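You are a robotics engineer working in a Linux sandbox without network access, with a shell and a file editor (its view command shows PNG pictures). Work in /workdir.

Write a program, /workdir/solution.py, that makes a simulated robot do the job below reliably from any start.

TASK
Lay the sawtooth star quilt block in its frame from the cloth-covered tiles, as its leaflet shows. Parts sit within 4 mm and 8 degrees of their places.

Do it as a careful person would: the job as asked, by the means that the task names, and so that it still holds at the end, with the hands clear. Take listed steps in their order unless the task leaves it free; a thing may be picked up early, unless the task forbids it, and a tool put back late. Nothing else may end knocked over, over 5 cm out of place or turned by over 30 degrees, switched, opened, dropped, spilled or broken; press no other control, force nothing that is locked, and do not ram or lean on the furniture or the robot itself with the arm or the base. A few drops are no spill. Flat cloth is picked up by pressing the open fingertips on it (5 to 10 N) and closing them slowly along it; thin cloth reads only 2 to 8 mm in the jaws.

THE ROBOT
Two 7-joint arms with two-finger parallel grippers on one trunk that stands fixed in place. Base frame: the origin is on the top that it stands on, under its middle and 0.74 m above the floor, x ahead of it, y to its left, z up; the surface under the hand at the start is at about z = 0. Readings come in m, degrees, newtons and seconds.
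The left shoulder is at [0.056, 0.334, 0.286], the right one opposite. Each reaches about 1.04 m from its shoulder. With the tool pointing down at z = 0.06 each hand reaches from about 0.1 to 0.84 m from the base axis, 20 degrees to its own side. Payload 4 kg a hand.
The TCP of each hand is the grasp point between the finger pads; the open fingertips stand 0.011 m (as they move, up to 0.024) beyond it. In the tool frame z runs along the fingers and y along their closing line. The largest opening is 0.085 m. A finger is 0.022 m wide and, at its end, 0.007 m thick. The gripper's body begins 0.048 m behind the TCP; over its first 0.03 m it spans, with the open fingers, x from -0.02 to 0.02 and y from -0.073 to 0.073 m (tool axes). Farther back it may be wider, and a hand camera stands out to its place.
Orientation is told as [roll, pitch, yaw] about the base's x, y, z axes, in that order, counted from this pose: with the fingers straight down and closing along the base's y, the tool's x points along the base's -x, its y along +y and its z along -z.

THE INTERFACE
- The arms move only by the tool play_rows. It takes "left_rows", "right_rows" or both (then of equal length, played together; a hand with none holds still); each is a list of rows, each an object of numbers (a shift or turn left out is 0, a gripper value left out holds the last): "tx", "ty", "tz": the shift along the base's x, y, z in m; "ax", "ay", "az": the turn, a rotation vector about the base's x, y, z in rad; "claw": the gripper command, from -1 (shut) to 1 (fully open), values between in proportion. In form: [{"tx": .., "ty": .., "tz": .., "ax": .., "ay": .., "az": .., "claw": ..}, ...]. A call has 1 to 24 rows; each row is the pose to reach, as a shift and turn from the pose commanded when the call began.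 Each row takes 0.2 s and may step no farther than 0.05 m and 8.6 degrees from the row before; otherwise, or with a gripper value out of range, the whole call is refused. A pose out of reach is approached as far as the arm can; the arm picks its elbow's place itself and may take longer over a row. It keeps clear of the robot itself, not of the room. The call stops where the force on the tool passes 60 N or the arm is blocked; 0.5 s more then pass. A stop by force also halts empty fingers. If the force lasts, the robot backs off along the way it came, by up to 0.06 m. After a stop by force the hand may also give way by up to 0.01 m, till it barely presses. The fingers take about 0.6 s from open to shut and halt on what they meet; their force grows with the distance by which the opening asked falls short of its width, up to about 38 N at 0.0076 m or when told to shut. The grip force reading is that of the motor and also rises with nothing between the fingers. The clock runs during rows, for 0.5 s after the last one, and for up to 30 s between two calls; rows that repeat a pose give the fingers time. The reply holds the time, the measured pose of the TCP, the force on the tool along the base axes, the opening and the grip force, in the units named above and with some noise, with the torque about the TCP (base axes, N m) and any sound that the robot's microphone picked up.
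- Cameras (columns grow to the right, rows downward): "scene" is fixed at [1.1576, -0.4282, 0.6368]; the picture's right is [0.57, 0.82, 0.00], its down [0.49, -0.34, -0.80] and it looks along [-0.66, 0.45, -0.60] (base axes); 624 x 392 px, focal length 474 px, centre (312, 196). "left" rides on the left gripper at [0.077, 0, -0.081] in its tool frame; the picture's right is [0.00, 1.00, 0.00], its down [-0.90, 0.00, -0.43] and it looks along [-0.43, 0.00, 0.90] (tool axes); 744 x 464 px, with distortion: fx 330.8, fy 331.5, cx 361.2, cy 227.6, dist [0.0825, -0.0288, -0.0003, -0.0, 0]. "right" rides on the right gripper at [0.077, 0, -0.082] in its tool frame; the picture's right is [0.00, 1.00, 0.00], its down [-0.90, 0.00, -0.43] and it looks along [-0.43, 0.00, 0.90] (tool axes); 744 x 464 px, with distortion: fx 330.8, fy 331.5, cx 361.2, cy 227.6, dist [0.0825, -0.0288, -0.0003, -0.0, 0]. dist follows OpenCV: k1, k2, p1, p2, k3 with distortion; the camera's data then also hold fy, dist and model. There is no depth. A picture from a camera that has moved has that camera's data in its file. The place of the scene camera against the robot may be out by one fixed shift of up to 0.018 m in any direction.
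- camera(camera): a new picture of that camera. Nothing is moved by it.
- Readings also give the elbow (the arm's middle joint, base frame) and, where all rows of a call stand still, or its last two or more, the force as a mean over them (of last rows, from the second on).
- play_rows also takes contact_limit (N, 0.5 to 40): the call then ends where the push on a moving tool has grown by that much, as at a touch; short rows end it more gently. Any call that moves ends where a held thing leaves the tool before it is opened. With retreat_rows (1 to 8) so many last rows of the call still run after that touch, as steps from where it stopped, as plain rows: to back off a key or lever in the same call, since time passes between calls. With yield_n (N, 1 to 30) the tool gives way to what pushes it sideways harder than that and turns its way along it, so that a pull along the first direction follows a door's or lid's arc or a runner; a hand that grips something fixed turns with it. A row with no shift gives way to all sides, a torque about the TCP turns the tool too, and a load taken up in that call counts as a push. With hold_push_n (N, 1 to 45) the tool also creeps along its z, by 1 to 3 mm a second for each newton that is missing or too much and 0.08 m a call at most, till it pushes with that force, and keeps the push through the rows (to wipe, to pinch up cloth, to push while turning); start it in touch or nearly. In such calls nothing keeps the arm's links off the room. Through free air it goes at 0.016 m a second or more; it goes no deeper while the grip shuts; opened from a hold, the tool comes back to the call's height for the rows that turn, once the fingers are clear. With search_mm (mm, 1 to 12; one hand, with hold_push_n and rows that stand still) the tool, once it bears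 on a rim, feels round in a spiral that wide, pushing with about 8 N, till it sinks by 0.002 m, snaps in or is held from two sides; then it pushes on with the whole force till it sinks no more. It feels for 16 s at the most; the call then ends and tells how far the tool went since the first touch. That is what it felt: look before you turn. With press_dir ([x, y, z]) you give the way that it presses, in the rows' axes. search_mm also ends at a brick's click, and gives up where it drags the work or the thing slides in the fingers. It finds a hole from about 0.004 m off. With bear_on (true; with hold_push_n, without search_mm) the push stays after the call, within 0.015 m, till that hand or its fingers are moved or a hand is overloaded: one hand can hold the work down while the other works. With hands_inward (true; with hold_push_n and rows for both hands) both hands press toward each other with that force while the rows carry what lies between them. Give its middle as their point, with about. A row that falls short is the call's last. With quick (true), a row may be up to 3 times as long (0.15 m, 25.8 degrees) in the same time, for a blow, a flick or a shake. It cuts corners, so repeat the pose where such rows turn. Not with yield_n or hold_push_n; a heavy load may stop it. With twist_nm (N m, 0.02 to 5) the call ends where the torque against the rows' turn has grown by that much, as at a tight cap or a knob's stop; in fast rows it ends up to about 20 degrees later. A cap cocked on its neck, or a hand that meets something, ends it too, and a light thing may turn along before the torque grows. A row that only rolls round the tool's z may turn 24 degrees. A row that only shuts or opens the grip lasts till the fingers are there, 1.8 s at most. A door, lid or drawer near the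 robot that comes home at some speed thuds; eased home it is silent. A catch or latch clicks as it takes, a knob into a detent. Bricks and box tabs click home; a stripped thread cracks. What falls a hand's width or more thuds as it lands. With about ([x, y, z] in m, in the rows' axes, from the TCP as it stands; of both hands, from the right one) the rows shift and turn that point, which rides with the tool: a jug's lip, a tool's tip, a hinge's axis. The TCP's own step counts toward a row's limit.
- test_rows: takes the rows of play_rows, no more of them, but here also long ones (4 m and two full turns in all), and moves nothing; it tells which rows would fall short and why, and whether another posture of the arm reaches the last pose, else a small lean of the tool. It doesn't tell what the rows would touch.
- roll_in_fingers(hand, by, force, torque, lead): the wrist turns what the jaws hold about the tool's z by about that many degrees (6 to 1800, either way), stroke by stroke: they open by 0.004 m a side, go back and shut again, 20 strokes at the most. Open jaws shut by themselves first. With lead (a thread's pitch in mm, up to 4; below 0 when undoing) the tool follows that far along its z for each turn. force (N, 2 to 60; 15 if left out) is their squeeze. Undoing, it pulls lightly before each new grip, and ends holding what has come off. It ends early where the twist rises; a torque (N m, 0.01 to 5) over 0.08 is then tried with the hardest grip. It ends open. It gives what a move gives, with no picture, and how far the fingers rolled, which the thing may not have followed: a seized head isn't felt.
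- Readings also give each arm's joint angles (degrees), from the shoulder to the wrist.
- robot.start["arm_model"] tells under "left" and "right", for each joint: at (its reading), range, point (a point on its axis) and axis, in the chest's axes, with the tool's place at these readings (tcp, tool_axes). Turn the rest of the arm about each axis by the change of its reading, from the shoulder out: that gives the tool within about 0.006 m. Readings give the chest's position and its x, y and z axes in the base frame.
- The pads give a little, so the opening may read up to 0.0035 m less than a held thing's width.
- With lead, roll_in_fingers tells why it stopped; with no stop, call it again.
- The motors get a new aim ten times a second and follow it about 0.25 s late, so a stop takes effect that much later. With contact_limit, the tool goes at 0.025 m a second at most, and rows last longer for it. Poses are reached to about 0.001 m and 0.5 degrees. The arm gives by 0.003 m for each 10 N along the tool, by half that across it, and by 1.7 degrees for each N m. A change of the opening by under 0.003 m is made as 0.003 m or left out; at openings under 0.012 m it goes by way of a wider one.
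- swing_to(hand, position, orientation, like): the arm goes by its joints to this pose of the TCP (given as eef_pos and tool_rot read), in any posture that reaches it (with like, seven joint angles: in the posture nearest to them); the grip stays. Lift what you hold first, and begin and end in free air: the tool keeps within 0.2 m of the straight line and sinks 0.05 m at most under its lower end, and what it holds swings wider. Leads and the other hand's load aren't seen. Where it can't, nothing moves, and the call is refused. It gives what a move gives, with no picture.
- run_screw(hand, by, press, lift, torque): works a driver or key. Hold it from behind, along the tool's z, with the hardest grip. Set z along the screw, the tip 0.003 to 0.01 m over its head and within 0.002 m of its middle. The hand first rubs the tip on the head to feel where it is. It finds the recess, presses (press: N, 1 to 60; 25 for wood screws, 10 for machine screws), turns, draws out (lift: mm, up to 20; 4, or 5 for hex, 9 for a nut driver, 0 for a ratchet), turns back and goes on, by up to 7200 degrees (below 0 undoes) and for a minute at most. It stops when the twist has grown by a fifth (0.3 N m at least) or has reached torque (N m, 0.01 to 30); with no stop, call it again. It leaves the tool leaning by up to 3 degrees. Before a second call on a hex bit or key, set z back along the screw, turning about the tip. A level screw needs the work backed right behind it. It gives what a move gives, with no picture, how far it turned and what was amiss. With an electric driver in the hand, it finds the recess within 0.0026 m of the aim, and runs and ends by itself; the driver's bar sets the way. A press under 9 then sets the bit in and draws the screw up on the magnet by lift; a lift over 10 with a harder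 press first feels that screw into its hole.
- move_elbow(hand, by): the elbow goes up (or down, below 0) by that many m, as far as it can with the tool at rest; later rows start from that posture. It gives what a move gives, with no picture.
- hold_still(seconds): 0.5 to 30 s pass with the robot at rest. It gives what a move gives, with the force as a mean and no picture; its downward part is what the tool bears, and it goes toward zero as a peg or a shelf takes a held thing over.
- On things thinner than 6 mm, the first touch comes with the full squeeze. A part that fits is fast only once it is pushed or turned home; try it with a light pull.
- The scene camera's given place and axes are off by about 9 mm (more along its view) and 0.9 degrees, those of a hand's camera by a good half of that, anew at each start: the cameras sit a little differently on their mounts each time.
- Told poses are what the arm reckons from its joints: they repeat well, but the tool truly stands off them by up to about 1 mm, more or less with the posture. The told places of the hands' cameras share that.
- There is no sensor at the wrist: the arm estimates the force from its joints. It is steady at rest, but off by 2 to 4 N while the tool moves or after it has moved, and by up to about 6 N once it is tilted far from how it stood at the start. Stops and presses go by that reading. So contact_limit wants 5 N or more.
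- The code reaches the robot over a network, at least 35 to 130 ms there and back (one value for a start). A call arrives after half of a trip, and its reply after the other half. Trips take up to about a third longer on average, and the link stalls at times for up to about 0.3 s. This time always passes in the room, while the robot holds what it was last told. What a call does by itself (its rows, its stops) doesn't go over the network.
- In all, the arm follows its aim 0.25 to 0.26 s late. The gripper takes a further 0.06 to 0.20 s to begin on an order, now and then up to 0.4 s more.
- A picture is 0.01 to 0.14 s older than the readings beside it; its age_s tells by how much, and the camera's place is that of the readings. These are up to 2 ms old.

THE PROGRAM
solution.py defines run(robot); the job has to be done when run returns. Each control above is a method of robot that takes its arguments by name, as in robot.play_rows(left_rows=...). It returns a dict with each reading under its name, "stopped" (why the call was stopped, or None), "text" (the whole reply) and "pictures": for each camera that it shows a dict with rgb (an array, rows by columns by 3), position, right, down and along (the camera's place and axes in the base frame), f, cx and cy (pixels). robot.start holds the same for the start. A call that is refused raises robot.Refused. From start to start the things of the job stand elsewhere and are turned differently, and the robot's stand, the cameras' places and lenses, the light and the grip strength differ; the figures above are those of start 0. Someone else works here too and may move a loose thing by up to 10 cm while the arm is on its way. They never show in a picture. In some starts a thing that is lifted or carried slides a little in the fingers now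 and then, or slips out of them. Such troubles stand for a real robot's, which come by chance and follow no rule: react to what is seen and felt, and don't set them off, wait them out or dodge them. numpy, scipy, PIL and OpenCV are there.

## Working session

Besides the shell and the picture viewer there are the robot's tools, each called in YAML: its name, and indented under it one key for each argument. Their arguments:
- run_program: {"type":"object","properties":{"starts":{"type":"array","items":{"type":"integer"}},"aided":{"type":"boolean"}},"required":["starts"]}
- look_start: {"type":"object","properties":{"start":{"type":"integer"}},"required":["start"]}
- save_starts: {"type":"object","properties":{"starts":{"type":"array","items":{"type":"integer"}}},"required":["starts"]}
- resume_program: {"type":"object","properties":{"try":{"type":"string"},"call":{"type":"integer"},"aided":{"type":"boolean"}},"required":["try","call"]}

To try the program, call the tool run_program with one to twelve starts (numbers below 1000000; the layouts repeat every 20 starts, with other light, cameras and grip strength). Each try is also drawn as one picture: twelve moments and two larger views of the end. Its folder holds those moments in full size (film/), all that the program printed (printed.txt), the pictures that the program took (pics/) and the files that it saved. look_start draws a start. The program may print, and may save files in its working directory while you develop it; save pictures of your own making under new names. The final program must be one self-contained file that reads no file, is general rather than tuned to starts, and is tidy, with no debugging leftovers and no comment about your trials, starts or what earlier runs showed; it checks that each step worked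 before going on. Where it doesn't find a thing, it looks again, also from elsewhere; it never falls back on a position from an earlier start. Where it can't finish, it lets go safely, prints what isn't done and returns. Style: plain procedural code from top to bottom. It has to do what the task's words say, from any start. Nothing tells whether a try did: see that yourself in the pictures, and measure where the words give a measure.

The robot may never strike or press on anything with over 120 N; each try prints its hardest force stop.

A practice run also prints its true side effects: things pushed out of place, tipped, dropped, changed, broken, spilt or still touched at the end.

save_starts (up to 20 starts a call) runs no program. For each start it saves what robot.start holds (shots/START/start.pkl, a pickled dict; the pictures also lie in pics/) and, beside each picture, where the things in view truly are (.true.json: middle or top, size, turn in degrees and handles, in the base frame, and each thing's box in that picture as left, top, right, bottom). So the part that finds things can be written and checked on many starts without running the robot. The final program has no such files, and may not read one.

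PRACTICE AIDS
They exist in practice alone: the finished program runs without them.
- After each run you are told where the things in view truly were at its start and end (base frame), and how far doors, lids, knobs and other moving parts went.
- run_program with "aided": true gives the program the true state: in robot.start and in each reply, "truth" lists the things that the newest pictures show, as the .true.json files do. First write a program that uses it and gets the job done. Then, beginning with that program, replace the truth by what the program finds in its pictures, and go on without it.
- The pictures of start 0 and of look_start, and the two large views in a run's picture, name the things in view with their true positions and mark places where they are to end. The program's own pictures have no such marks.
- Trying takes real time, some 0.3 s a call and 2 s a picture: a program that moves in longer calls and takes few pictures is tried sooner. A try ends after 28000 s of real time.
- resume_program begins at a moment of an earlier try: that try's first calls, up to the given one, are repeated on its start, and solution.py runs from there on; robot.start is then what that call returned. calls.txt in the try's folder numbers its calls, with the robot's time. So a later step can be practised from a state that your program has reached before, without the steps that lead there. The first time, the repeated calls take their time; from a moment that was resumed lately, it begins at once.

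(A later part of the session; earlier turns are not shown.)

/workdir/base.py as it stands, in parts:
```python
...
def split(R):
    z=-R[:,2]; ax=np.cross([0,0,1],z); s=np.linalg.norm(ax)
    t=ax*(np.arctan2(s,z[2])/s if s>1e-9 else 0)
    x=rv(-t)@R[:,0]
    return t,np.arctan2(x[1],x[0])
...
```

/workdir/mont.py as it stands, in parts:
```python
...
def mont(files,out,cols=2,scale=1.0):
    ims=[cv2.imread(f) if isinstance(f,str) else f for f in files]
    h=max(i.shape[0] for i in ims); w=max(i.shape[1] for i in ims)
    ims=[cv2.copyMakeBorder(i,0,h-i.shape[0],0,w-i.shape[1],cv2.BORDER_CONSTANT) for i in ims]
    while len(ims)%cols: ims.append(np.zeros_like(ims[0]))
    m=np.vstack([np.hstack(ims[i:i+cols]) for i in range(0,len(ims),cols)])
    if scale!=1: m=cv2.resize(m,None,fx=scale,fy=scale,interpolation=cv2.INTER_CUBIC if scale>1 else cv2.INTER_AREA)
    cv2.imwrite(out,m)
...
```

View /workdir/v/a.png

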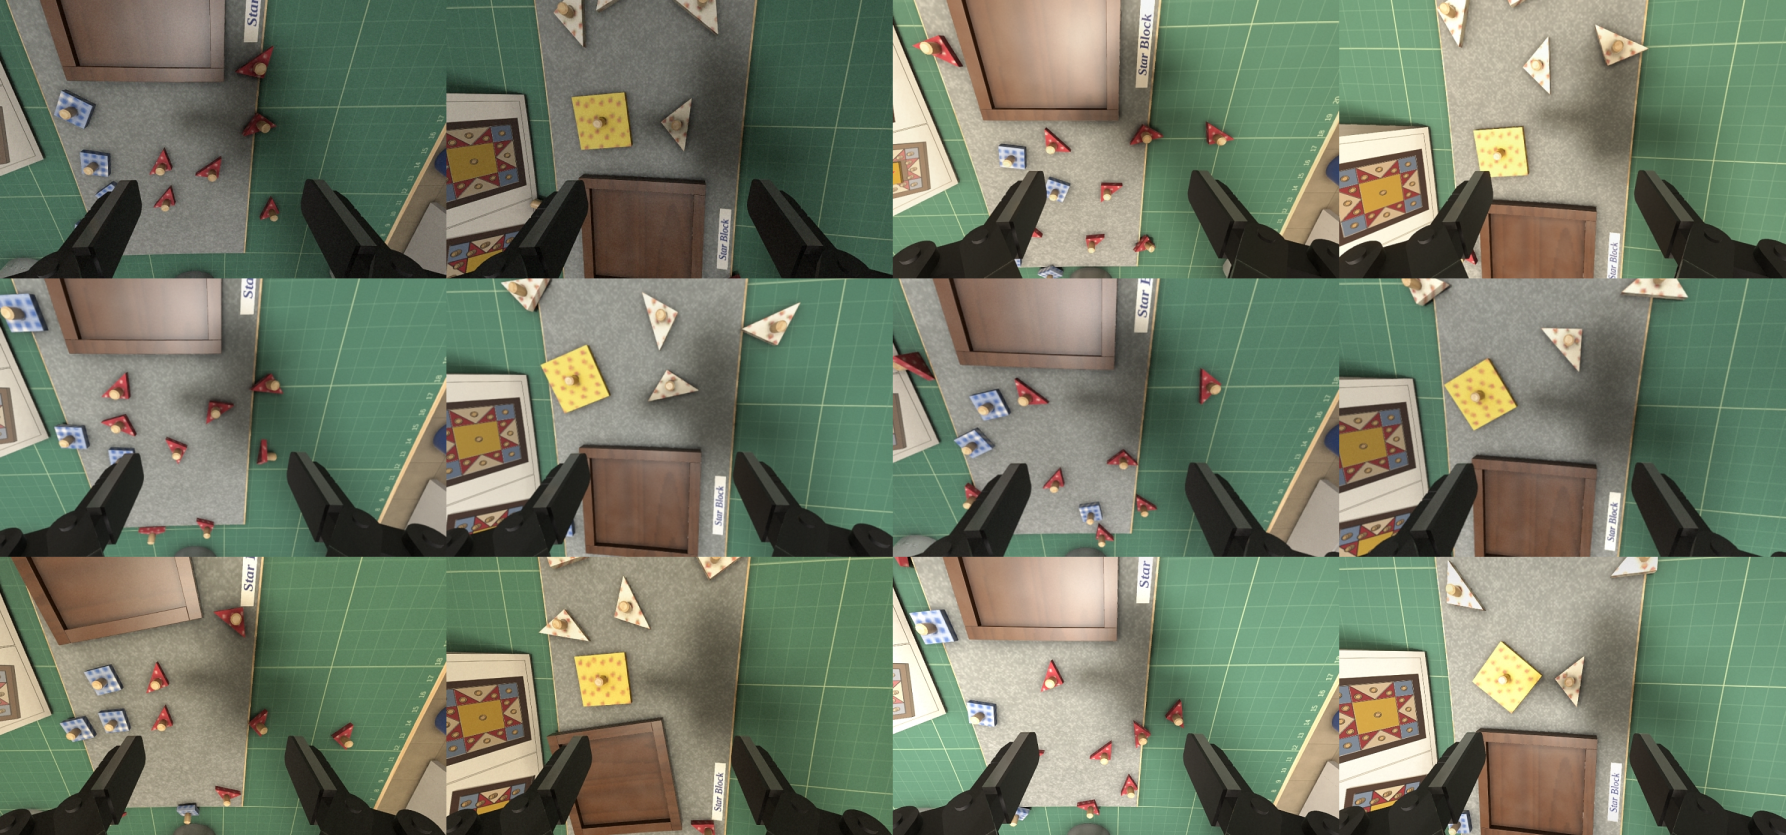

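```bash
cd /workdir && ls -la && cat base.py && cat mont.py
```

```text
total 84
drwxr-xr-x  7 agent agent  4096 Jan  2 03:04 .
drwxr-xr-x 22 root  root   4096 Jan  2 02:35 ..
-rw-r--r--  1 agent agent  2813 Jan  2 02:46 base.py
-rw-r--r--  1 agent agent  7371 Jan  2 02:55 dim.py
-rw-r--r--  1 agent agent   665 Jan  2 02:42 mont.py
drwxr-xr-x  2 agent agent  4096 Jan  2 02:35 pics
drwxr-xr-x 11 agent agent  4096 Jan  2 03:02 runs
drwxr-xr-x 22 agent agent  4096 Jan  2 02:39 shots
-rw-r--r--  1 agent agent  3877 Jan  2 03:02 solution.py
drwxr-xr-x  3 agent agent  4096 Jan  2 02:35 start0
-rw-r--r--  1 agent agent   628 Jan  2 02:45 t1.py
-rw-r--r--  1 agent agent  1177 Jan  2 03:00 t2.py
-rw-r--r--  1 agent agent   847 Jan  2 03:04 t3.py
-rw-r--r--  1 agent agent 18483 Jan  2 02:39 truths.txt
drwxr-xr-x  2 agent agent  4096 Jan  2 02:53 v
import numpy as np, cv2, pickle, time
from scipy.spatial.transform import Rotation as Rot
np.set_printoptions(precision=4,suppress=True,linewidth=160)
DOWN=np.diag([1.,-1.,-1.])
def rv(v): return Rot.from_rotvec(v).as_matrix()
def rz(a): return rv([0,0,a])
def tool(yaw,lean=0,az=None):
    az=np.radians(yaw if az is None else az)
    return rv(np.radians(lean)*np.array([np.sin(az),-np.cos(az),0]))@rz(np.radians(yaw))@DOWN
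def split(R):
    z=-R[:,2]; ax=np.cross([0,0,1],z); s=np.linalg.norm(ax)
    t=ax*(np.arctan2(s,z[2])/s if s>1e-9 else 0)
    x=rv(-t)@R[:,0]
    return t,np.arctan2(x[1],x[0])
def ik(h,p,R):
    sg=1 if h=='right' else -1
    d=p-0.3095*R[:,2]-np.array([0.06,-0.33*sg,0.2857]); a,b=0.4208,0.3143
    c=(d@d-a*a-b*b)/(2*a*b); q4=np.arccos(np.clip(c,-1,1))
    q1=np.arctan2(d[1],d[0]); q2=np.arctan2(np.hypot(d[0],d[1]),d[2])-np.arctan2(b*np.sin(q4),a+b*np.cos(q4))
    M=(rz(q1)@rv([0,q2+q4,0])).T@R@np.diag([-1,-1,1.])
    return np.degrees([sg*q1,q2,0,q4,-sg*np.arctan2(M[1,2],M[0,2]),np.arccos(M[2,2]),-sg*np.arctan2(M[2,1],-M[2,0])])
S={}
def pose(h='right'):
    r=S['last']; return np.array(r[h+'_eef_pos']),Rot.from_euler('xyz',r[h+'_tool_rot'],degrees=True).as_matrix()@np.diag([-1.,1,-1])
def go(p,R=None,h='right',w=None,step=0.04,hold=0,**kw):
    p0,R0=pose(h); p=np.array(p,float); R=R0 if R is None else R
    t0,y0=split(R0); t1,y1=split(R)
    dy=(y1-y0+np.pi)%(2*np.pi)-np.pi
    want=np.radians(ik(h,p,R)[6]-S['last'][h+'_joint angles'][6])*(1 if h=='right' else -1)
    dy+=2*np.pi*np.round((want-dy)/(2*np.pi))
    n=int(max(1,np.ceil(max(np.linalg.norm(p-p0)/step,np.degrees(abs(dy)+np.linalg.norm(t1-t0))/7.5))))
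    P=[(p0+(p-p0)*f,rv(t0+(t1-t0)*f)@rz(y0+dy*f)@DOWN) for f in np.arange(1,n+1)/n]+[(p,R)]*hold
    while P:
        p0,R0=pose(h); rows=[]
        for a,b in P[:20]:
            r=dict(zip(['tx','ty','tz','ax','ay','az'],map(float,np.r_[a-p0,Rot.from_matrix(b@R0.T).as_rotvec()])))
            if w is not None: r['claw']=float(w/0.085*2-1)
            rows.append(r)
        P=P[20:]
        S['last']=r=S['robot'].play_rows(**{h+'_rows':rows},**kw)
        ex=[l for l in r['text'].split('\n') if ':' in l and not l.startswith(('left_','right_','time','chest')) and 'allow' not in l]
        if ex or r['stopped']: print('   !!',r['stopped'],ex)
    a,b=pose(h)
    print('go',h,p,'err',(a-p)*1e3,np.round(np.degrees(Rot.from_matrix(b@R.T).magnitude()),2),r[h+'_joint angles'],'ik',np.round(ik(h,p,R)),'w',r[h+'_width'],r[h+'_gripper_force'],r[h+'_contact_force'])
    return r
shots=[]
def shot(tag,h='right'):
    r=S['robot'].camera(camera=h); pic=dict(r['pictures'][h]); pic['tag']=tag; pic['tool']=pose('right'); pic['tooll']=pose('left'); pic['width']=S['last']['right_width']; pic['truth']=r.get('truth'); shots.append(pic)
    return pic
import sys,cv2,numpy as np
def mont(files,out,cols=2,scale=1.0):
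    ims=[cv2.imread(f) if isinstance(f,str) else f for f in files]
    h=max(i.shape[0] for i in ims); w=max(i.shape[1] for i in ims)
    ims=[cv2.copyMakeBorder(i,0,h-i.shape[0],0,w-i.shape[1],cv2.BORDER_CONSTANT) for i in ims]
    while len(ims)%cols: ims.append(np.zeros_like(ims[0]))
    m=np.vstack([np.hstack(ims[i:i+cols]) for i in range(0,len(ims),cols)])
    if scale!=1: m=cv2.resize(m,None,fx=scale,fy=scale,interpolation=cv2.INTER_CUBIC if scale>1 else cv2.INTER_AREA)
    cv2.imwrite(out,m)
if __name__=='__main__':
    mont(sys.argv[4:],sys.argv[1],int(sys.argv[2]),float(sys.argv[3]))
```

```bash
cd /workdir && cat dim.py && cat solution.py && ls runs runs/005_start0 && cat shots/0/pics/*scene*.true.json | head -60
```

```text
import sys,pickle,numpy as np,cv2
from scipy.optimize import least_squares
from base import rv,rz
from mont import mont
shots=pickle.load(open(sys.argv[1],'rb'))
shots=[s for s in shots if not s['tag'].startswith('grip')]
D=dict(fo=92.5,fi=77,fh=15,ff=7,h=8,kh=26,kr=7,kc=1.5,blue=18.5,yel=37.5,rl=36.5,ra=12,cl=37,cb=13,f=1.,cx=0.,cy=0.,k1=0.)
def proj(s,cam,X,D):
    R=np.c_[s['right'],s['down'],s['along']]; C=s['position']+R@cam[:3]*1e-3; R=R@rv(cam[3:6]*1e-2)
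    c=(X-C)@R; u=c[:,:2]/np.maximum(c[:,2:],.01); r2=np.minimum((u*u).sum(1),2)[:,None]; d=s['dist']
    v=u*(1+(d[0]+D['k1']*.01)*r2+d[1]*r2*r2)+np.c_[2*d[2]*u[:,0]*u[:,1],d[2]*(r2[:,0]+2*u[:,1]**2)]
    return v*[s['f'],s['fy']]*D['f']+[s['cx']+D['cx'],s['cy']+D['cy']],C
def poly(k,D):
    sq=np.array([[-1,-1],[1,-1],[1,1],[-1,1.]])
    if k=='blue': return sq*D['blue']
    if k=='yel': return sq*D['yel']
    if k=='red': return np.array([[0,0],[D['rl'],0],[0,D['rl']]])-D['ra']
    if k=='cream': return np.array([[-D['cl'],0],[D['cl'],0],[0,D['cl']]])-[0,D['cb']]
def model(k,D,eye):
    X=[];T=[];L=[];V=[]
    def line(a,b,n,lab,vis):
        t=np.linspace(.1,.9,n)[:,None]; X.append(a+(b-a)*t); T.append(np.tile((b-a)/np.linalg.norm(b-a),(n,1))); L.extend([lab]*n); V.extend([vis]*n)
    if k=='frame':
        sq=np.array([[-1,-1],[1,-1],[1,1],[-1,1.]])
        for i in range(4):
            a,b=sq[i],sq[(i+1)%4]; n=(a+b)/2
            line(np.r_[a*D['fo'],D['fh']],np.r_[b*D['fo'],D['fh']],30,'fo',True)
            line(np.r_[a*D['fi'],D['fh']],np.r_[b*D['fi'],D['fh']],30,'fi',eye[:2]@n<D['fi']-30)
            line(np.r_[a*D['fi'],D['ff']],np.r_[b*D['fi'],D['ff']],30,'ff',eye[:2]@n<D['fi']-70)
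            line(np.r_[a*D['fo'],0],np.r_[b*D['fo'],0],30,'fb',eye[:2]@n>D['fo']+50)
    else:
        P=poly(k,D)
        for i in range(len(P)):
            a,b=P[i],P[(i+1)%len(P)]; n=np.array([b[1]-a[1],a[0]-b[0]],float); n/=np.linalg.norm(n)
            line(np.r_[a,D['h']],np.r_[b,D['h']],10,'top',True)
            line(np.r_[a,0],np.r_[b,0],10,'bot',(eye[:2]-a)@n>50)
        e=np.arctan2(eye[1],eye[0]); 
        for sg in (-1,1):
            a=e+sg*np.arccos(min(1,D['kr']/np.hypot(*eye[:2]))); q=D['kr']*np.array([np.cos(a),np.sin(a)])
            line(np.r_[q,D['h']+2],np.r_[q,D['kh']-3],5,'ks',np.hypot(*eye[:2])>50)
        a=e+np.arange(16)*np.pi/8; c=np.c_[np.cos(a),np.sin(a)]
        X.append(np.c_[c*D['kr'],np.full(16,D['kh']-D['kc'])]);T.append(np.c_[-c[:,1],c[:,0],np.zeros(16)]);L.extend(['kr']*16);V.extend([True]*16)
    X=np.vstack(X);V=np.array(V);L=np.array(L)
    if k!='frame':
        t=np.clip((np.linspace(D['h'],D['kh'],8)[None]-X[:,2:])/(eye[2]-X[:,2:]),0,1)
        q=X[:,None,:2]+t[...,None]*(eye[:2]-X[:,None,:2])
        V&=~((np.linalg.norm(q,axis=2).min(1)<D['kr']+1.5)&np.isin(L,['top','bot']))
    return X,np.vstack(T),L,V
names={'block frame':'frame','large square tile':'yel','small square tile':'blue','small triangle tile':'red','large triangle tile':'cream'}
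objs=[]
for t in shots[0]['truth']+shots[5]['truth']+shots[10]['truth']:
    if t['tilt']==0 and t['name'] in names and not any(o[2]==t['centre'] for o in objs):
        k=names[t['name']]; a=np.radians(t['yaw']); off={'red':[12-18.5,12-18.5,0],'cream':[0,13-18.5,0]}.get(k,[0,0,0])
        p=np.array(t['centre'])*1e3+rz(a)@off
        objs.append([k,np.r_[p[:2],a*30],t['centre'],t['foot_top_z'][0]*1e3,t['yaw']])
def world(o,x,X): return (X@rz(x[2]/30).T+np.r_[x[:2],o[3]])*1e-3
cam=np.zeros(6); per=np.zeros((len(shots),6))
imgs=[cv2.GaussianBlur(s['rgb'].astype(np.float32),(0,0),.6) for s in shots]
def measure(R,only=None):
    M=[]
    for i,s in enumerate(shots):
        for j,o in enumerate(objs):
            if only and o[0] not in only: continue
            _,C=proj(s,cam+per[i],np.zeros((1,3)),D); eye=rz(o[1][2]/30).T@(C*1e3-np.r_[o[1][:2],o[3]])
            if np.linalg.norm(eye)>330: continue
            X,T,L,V=model(o[0],D,eye); u,_=proj(s,cam+per[i],world(o,o[1],X),D); t=proj(s,cam+per[i],world(o,o[1],X+T*.1),D)[0]-u
            t/=np.linalg.norm(t,axis=1)[:,None]+1e-9; n=np.c_[-t[:,1],t[:,0]]
            V=V&(u[:,0]>10)&(u[:,0]<734)&(u[:,1]>10)&(u[:,1]<(290 if s['width']>.05 else 260))
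            if V.sum()<10: continue
            st=np.arange(-R-1,R+1.01,.25)
            pr=0
            for k in (-1.5,-.5,.5,1.5):
                g=(u[:,None]+n[:,None]*st[None,:,None]+k*t[:,None]).astype(np.float32); pr=pr+cv2.remap(imgs[i],g[...,0],g[...,1],cv2.INTER_CUBIC)/4
            g=np.linalg.norm(pr[:,8:]-pr[:,:-8],axis=2); gw=g*np.exp(-.5*(st[4:-4]/R)**2); b=gw.argmax(1); ok=V&(b>1)&(b<g.shape[1]-2)&(g.max(1)>12)
            b=np.clip(b,2,g.shape[1]-3); r=np.arange(len(b)); a0,a1,a2=g[r,b-2],g[r,b],g[r,b+2]
            d=st[4:-4][b]+.5*np.clip(.5*(a0-a2)/np.minimum(a0-2*a1+a2,-1e-6),-1,1)
            M.append((i,j,eye,ok,u+n*d[:,None],n,L))
    return M
def solve(M,free,usep,sc):
    global cam,per
    def unpack(x):
        d=dict(D); d.update(zip(free,x[6:6+len(free)])); k=6+len(free)
        return x[:6],d,x[k:k+3*len(objs)].reshape(-1,3),(x[k+3*len(objs):].reshape(-1,6) if usep else per)
    def res(x,det=False):
        c,d,O,P=unpack(x); out=[];labs=[]
        for i,j,eye,ok,q,n,L in M:
            X=model(objs[j][0],d,eye)[0][ok] if free else cache[(i,j)]
            out.append(((proj(shots[i],c+P[i],world(objs[j],O[j],X),d)[0]-q[ok])*n[ok]).sum(1)); labs+= [objs[j][0]+l for l in L[ok]]
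        if det: return np.concatenate(out),np.array(labs)
        return np.concatenate(out+[(P*[1,1,1,3,3,3]).ravel()*.7,(O-O0).ravel()*1e-3])
    cache={(i,j):model(objs[j][0],D,eye)[0][ok] for i,j,eye,ok,q,n,L in M}
    O0=np.array([o[1] for o in objs])
    x=np.r_[cam,[D[k] for k in free],O0.ravel(),per.ravel() if usep else []]
    r=res(x); J=np.array([(res(x+1e-3*np.eye(len(x))[k])-r)/1e-3 for k in range(len(x))]).T
    dx=np.zeros(len(x))
    for it in range(15):
        w=1/(1+((r+J@dx)/sc)**2); w[len(r)-per.size-O0.size:]=1; dx=-np.linalg.solve((J.T*w)@J+1e-6*np.eye(len(x)),(J.T*w)@r)
    x=x+dx
    cam,d,O,per=unpack(x); D.update(d)
    for o,v in zip(objs,O): o[1]=v
    r,l=res(x,True); print('cam',cam,'med',np.median(abs(r)),'inl',np.mean(abs(r)<1),len(r))
    return r,l
for R in (14,8,4,4): solve(measure(R,['frame']),[],False,R/3)
for R in (8,5,4): solve(measure(R),[],False,R/3)
geo=['fo','fi','ff','h','kh','kr','kc','blue','yel','rl','ra','cl','cb']; geo.remove('kh')
for R in (3,2.5): solve(measure(R),geo,False,.7); print({k:round(float(v),2) for k,v in D.items()})
for R in (2,2): r,l=solve(measure(R),geo,True,.4); print({k:round(float(v),2) for k,v in D.items()})
print({str(k):round(float(np.median(abs(r[l==k]))),2) for k in set(l)}); print('per',np.abs(per).max(0))
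for o in objs: print(o[0],o[1][:2],round(np.degrees(o[1][2]/30),1),o[2],o[4])
out=[]
for i in (1,13):
    im=cv2.resize(np.clip(shots[i]['rgb'][...,::-1]*1.5,0,255).astype(np.uint8),None,fx=2,fy=2,interpolation=cv2.INTER_CUBIC)
    for m in measure(2):
        if m[0]==i:
            X,T,L,V=model(objs[m[1]][0],D,m[2]); u=proj(shots[i],cam+per[i],world(objs[m[1]],objs[m[1]][1],X[V]),D)[0]
            for q in u: cv2.circle(im,(int(q[0]*2+1),int(q[1]*2+1)),1,(0,255,0),-1)
    out.append(im[:620,:1200])
mont(out,'v/a.png',1)
r,l=solve(measure(2),geo+['f','cx','cy','k1'],True,.4); print({k:round(float(v),4) for k,v in D.items()})
import numpy as np, cv2, pickle, time
from scipy.spatial.transform import Rotation as Rot
np.set_printoptions(precision=4,suppress=True,linewidth=160)
DOWN=np.diag([1.,-1.,-1.])
def rv(v): return Rot.from_rotvec(v).as_matrix()
def rz(a): return rv([0,0,a])
def tool(yaw,lean=0,az=None):
    az=np.radians(yaw if az is None else az)
    return rv(np.radians(lean)*np.array([np.sin(az),-np.cos(az),0]))@rz(np.radians(yaw))@DOWN
def split(R):
    z=-R[:,2]; ax=np.cross([0,0,1],z); s=np.linalg.norm(ax)
    t=ax*(np.arctan2(s,z[2])/s if s>1e-9 else 0)
    x=rv(-t)@R[:,0]
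    return t,np.arctan2(x[1],x[0])
def ik(h,p,R):
    sg=1 if h=='right' else -1
    d=p-0.3095*R[:,2]-np.array([0.06,-0.33*sg,0.2857]); a,b=0.4208,0.3143
    c=(d@d-a*a-b*b)/(2*a*b); q4=np.arccos(np.clip(c,-1,1))
    q1=np.arctan2(d[1],d[0]); q2=np.arctan2(np.hypot(d[0],d[1]),d[2])-np.arctan2(b*np.sin(q4),a+b*np.cos(q4))
    M=(rz(q1)@rv([0,q2+q4,0])).T@R@np.diag([-1,-1,1.])
    return np.degrees([sg*q1,q2,0,q4,-sg*np.arctan2(M[1,2],M[0,2]),np.arccos(M[2,2]),-sg*np.arctan2(M[2,1],-M[2,0])])
S={}
def pose(h='right'):
    r=S['last']; return np.array(r[h+'_eef_pos']),Rot.from_euler('xyz',r[h+'_tool_rot'],degrees=True).as_matrix()@np.diag([-1.,1,-1])
def go(p,R=None,h='right',w=None,step=0.04,hold=0,**kw):
    p0,R0=pose(h); p=np.array(p,float); R=R0 if R is None else R
    t0,y0=split(R0); t1,y1=split(R)
    dy=(y1-y0+np.pi)%(2*np.pi)-np.pi
    want=np.radians(ik(h,p,R)[6]-S['last'][h+'_joint angles'][6])*(1 if h=='right' else -1)
    dy+=2*np.pi*np.round((want-dy)/(2*np.pi))
    n=int(max(1,np.ceil(max(np.linalg.norm(p-p0)/step,np.degrees(abs(dy)+np.linalg.norm(t1-t0))/7.5))))
    P=[(p0+(p-p0)*f,rv(t0+(t1-t0)*f)@rz(y0+dy*f)@DOWN) for f in np.arange(1,n+1)/n]+[(p,R)]*hold
    while P:
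        p0,R0=pose(h); rows=[]
        for a,b in P[:20]:
            r=dict(zip(['tx','ty','tz','ax','ay','az'],map(float,np.r_[a-p0,Rot.from_matrix(b@R0.T).as_rotvec()])))
            if w is not None: r['claw']=float(w/0.085*2-1)
            rows.append(r)
        P=P[20:]
        S['last']=r=S['robot'].play_rows(**{h+'_rows':rows},**kw)
        ex=[l for l in r['text'].split('\n') if ':' in l and not l.startswith(('left_','right_','time','chest')) and 'allow' not in l]
        if ex or r['stopped']: print('   !!',r['stopped'],ex)
    a,b=pose(h)
    print('go',h,p,'err',(a-p)*1e3,np.round(np.degrees(Rot.from_matrix(b@R.T).magnitude()),2),r[h+'_joint angles'],'ik',np.round(ik(h,p,R)),'w',r[h+'_width'],r[h+'_gripper_force'],r[h+'_contact_force'])
    return r
shots=[]
def shot(tag,h='right'):
    r=S['robot'].camera(camera=h); pic=dict(r['pictures'][h]); pic['tag']=tag; pic['tool']=pose('right'); pic['tooll']=pose('left'); pic['width']=S['last']['right_width']; pic['truth']=r.get('truth'); shots.append(pic)
    return pic
def run(robot):
    S['robot']=robot; S['last']=robot.start
    t0=time.time()
    for c,p in robot.start['pictures'].items():
        p=dict(p); p['tag']='start_'+c; p['tool']=pose('right'); p['width']=0.085; p['truth']=robot.start['truth']; shots.append(p)
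    p,R=pose('left'); go([p[0],p[1],0.38],h='left')
    S['last']=robot.swing_to(hand='left',position=[0.2,0.62,0.38],orientation=[0,0,-120],like=list(ik('left',np.array([0.2,0.62,0.38]),tool(60))))
    F=np.array([t for t in robot.start['truth'] if t['name']=='block frame'][0]['centre']); F[2]=0
    go([0.55,-0.05,0.2],tool(90),hold=1); shot('hub')
    for yaw in (135,45,-30,-90):
        go(F+[0,0,0.14],tool(yaw),hold=2); shot(f'frame{yaw}')
    for x,y,yaw,lean,az in [(0.42,-0.05,0,0,0),(0.30,-0.08,0,0,0),(0.2,-0.08,0,20,180),(0.2,0.08,30,20,170),(0.36,0.06,-30,0,0),(0.58,-0.08,0,0,0),(0.70,-0.02,0,15,25),(0.8,-0.03,10,32,25),(0.87,0.05,20,45,25)]:
        go([x,y,0.2],tool(yaw,lean,az),hold=1); shot(f'survey{x},{y}')
    print(time.time()-t0)
    pickle.dump(shots,open('x_shots.pkl','wb'))
runs:
002_start0
003_start0
004_start0
005_start0
005_start11
005_start12
005_start18
005_start2
005_start4

runs/005_start0:
calls.txt
film
film.png
pics
printed.txt
solution.py
x_shots.pkl
{"time_s": 0.0, "things": [{"name": "block frame", "centre": [0.54, 0.035, 0.016], "size": [0.185, 0.185, 0.015], "yaw": 0.0, "tilt": 0, "foot_top_z": [0.008, 0.023], "box": [267, 179, 391, 263]}, {"name": "large square tile", "centre": [0.715, 0.09, 0.021], "size": [0.075, 0.075, 0.026], "yaw": 6.0, "tilt": 0, "foot_top_z": [0.008, 0.034], "box": [378, 235, 435, 277]}, {"name": "small square tile", "centre": [0.265, 0.119, 0.021], "size": [0.037, 0.037, 0.026], "yaw": 36.0, "tilt": 0, "foot_top_z": [0.008, 0.034], "box": [280, 142, 299, 156]}, {"name": "large triangle tile", "centre": [0.715, -0.012, 0.021], "size": [0.074, 0.037, 0.026], "yaw": -6.0, "tilt": 0, "foot_top_z": [0.008, 0.034], "box": [346, 267, 374, 297]}, {"name": "small triangle tile", "centre": [0.081, 0.178, 0.017], "size":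 [0.037, 0.037, 0.026], "yaw": 177.0, "tilt": 106, "foot_top_z": [-0.005, 0.038], "box": [266, 111, 280, 124]}, {"name": "small triangle tile", "centre": [0.226, -0.135, 0.013], "size": [0.037, 0.037, 0.026], "yaw": 27.0, "tilt": 0, "foot_top_z": [0.0, 0.026], "box": [180, 171, 192, 186]}, {"name": "small square tile", "centre": [0.179, 0.187, 0.018], "size": [0.037, 0.037, 0.026], "yaw": -22.0, "tilt": 14, "foot_top_z": [0.0, 0.037], "box": [285, 122, 301, 135]}, {"name": "large triangle tile", "centre": [0.861, -0.043, 0.021], "size": [0.074, 0.037, 0.026], "yaw": -126.0, "tilt": 0, "foot_top_z": [0.008, 0.034], "box": [386, 329, 432, 353]}, {"name": "small triangle tile", "centre": [0.261, 0.042, 0.021], "size": [0.037, 0.037, 0.026], "yaw": 7.0, "tilt": 0, "foot_top_z": [0.008, 0.034], "box": [252, 150, 264, 165]}, {"name": "small triangle tile", "centre": [0.472, -0.093, 0.021], "size": [0.037, 0.037, 0.026], "yaw": -12.0, "tilt": 0, "foot_top_z": [0.008, 0.034], "box": [247, 213, 264, 233]}, {"name": "small square tile", "centre": [0.326, 0.131, 0.021], "size": [0.037, 0.037, 0.026], "yaw": -11.0, "tilt": 0, "foot_top_z": [0.008, 0.034], "box": [297, 151, 317, 166]}, {"name": "large triangle tile", "centre": [0.882, 0.059, 0.021], "size": [0.074, 0.037, 0.026], "yaw": 161.0, "tilt": 0, "foot_top_z": [0.008, 0.034], "box": [455, 300, 488, 337]}, {"name": "small triangle tile", "centre": [0.329, 0.042, 0.021], "size": [0.037, 0.037, 0.026], "yaw": 14.0, "tilt": 0, "foot_top_z": [0.008, 0.034], "box": [266, 163, 277, 178]}, {"name": "small triangle tile", "centre": [0.379, -0.112, 0.019], "size": [0.037, 0.037, 0.026], "yaw": 146.0, "tilt": 17, "foot_top_z": [-0.001, 0.04], "box": [221, 196, 239, 213]}, {"name": "small square tile", "centre": [0.409, 0.136, 0.021], "size":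 [0.037, 0.037, 0.026], "yaw": 148.0, "tilt": 0, "foot_top_z": [0.008, 0.034], "box": [321, 165, 338, 180]}, {"name": "large triangle tile", "centre": [0.85, 0.126, 0.021], "size": [0.074, 0.037, 0.026], "yaw": -3.0, "tilt": 0, "foot_top_z": [0.008, 0.034], "box": [453, 280, 486, 311]}]}
```

```bash
cd /workdir && cat > t4.py <<'E'
import pickle,numpy as np,cv2,sys
from mont import mont
s=pickle.load(open(f'runs/005_start{sys.argv[1]}/x_shots.pkl','rb'))
idx=[int(a) for a in sys.argv[2].split(',')]
mont([s[i]['rgb'][...,::-1].copy() for i in idx],'v/a.png',int(sys.argv[3]),float(sys.argv[4]))
E
python t4.py 0 0,1,3,4,8,9,10,11,12,14,15,16 3 0.85; cat truths.txt | head -60
```

```text
start 0 16
    block frame [0.54, 0.035] 0.0  [0.008, 0.023] [0.185, 0.185, 0.015]
    large square [0.715, 0.09] 6.0  [0.008, 0.034] 
    large triangle [0.715, -0.012] -6.0  [0.008, 0.034] 
    large triangle [0.85, 0.126] -3.0  [0.008, 0.034] 
    large triangle [0.861, -0.043] -126.0  [0.008, 0.034] 
    large triangle [0.882, 0.059] 161.0  [0.008, 0.034] 
    small square [0.179, 0.187] -22.0 14 [0.0, 0.037] 
    small square [0.265, 0.119] 36.0  [0.008, 0.034] 
    small square [0.326, 0.131] -11.0  [0.008, 0.034] 
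    small square [0.409, 0.136] 148.0  [0.008, 0.034] 
    small triangle [0.081, 0.178] 177.0 106 [-0.005, 0.038] 
    small triangle [0.226, -0.135] 27.0  [0.0, 0.026] 
    small triangle [0.261, 0.042] 7.0  [0.008, 0.034] 
    small triangle [0.329, 0.042] 14.0  [0.008, 0.034] 
    small triangle [0.379, -0.112] 146.0 17 [-0.001, 0.04] 
    small triangle [0.472, -0.093] -12.0  [0.008, 0.034] 
start 1 16
    block frame [0.54, 0.035] 0.0  [0.008, 0.023] [0.185, 0.185, 0.015]
    large square [0.741, 0.081] 8.0  [0.008, 0.034] 
    large triangle [0.715, -0.012] -6.0  [0.008, 0.034] 
    large triangle [0.819, 0.189] -88.0 10 [-0.001, 0.038] 
    large triangle [0.87, 0.049] 130.0  [0.008, 0.034] 
    large triangle [0.912, -0.089] -98.0  [0.008, 0.034] 
    small square [0.147, 0.093] -95.0  [0.008, 0.034] 
    small square [0.254, 0.11] -3.0  [0.008, 0.034] 
    small square [0.388, 0.149] 130.0  [0.008, 0.034] 
    small square [0.582, 0.165] 158.0  [0.008, 0.034] 
    small triangle [0.095, 0.157] 89.0 17 [-0.001, 0.035] 
    small triangle [0.211, -0.128] -27.0 15 [0.0, 0.034] 
    small triangle [0.242, -0.044] -30.0  [0.008, 0.034] 
    small triangle [0.247, 0.051] 24.0  [0.008, 0.034] 
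    small triangle [0.329, 0.042] 14.0  [0.008, 0.034] 
    small triangle [0.383, -0.216] 161.0  [0.0, 0.026] 
start 2 16
    block frame [0.551, 0.075] 101.0  [0.008, 0.023] [0.185, 0.185, 0.015]
    large square [0.715, 0.09] 6.0  [0.008, 0.034] 
    large triangle [0.794, 0.142] -98.0  [0.008, 0.034] 
    large triangle [0.811, 0.053] 28.0  [0.008, 0.034] 
    large triangle [0.864, -0.06] 78.0  [0.008, 0.034] 
    large triangle [0.879, 0.143] 60.0  [0.008, 0.034] 
    small square [0.103, 0.007] -80.0 20 [0.0, 0.039] 
    small square [0.308, 0.169] 14.0  [0.008, 0.034] 
    small square [0.323, 0.11] 6.0  [0.008, 0.034] 
    small square [0.392, 0.11] 15.0  [0.008, 0.034] 
    small triangle [0.084, 0.167] 71.0 90 [-0.026, 0.026] 
    small triangle [0.165, -0.073] -61.0  [0.008, 0.034] 
    small triangle [0.245, 0.099] -122.0  [0.008, 0.034] 
    small triangle [0.288, -0.271] -132.0  [0.0, 0.026] 
    small triangle [0.312, -0.131] -144.0 21 [-0.01, 0.033] 
    small triangle [0.329, 0.042] 14.0  [0.008, 0.034] 
start 3 16
    block frame [0.54, 0.035] 0.0  [0.008, 0.023] [0.185, 0.185, 0.015]
    large square [0.745, 0.09] -114.0  [0.008, 0.034] 
    large triangle [0.715, -0.012] -6.0  [0.008, 0.034] 
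    large triangle [0.867, 0.146] -158.0  [0.008, 0.034] 
    large triangle [0.901, -0.109] 49.0 12 [0.0, 0.041] 
    large triangle [0.919, -0.007] 62.0  [0.008, 0.034] 
    small square [0.206, 0.186] -128.0 14 [0.0, 0.038] 
    small square [0.264, 0.096] 179.0  [0.008, 0.034] 
```

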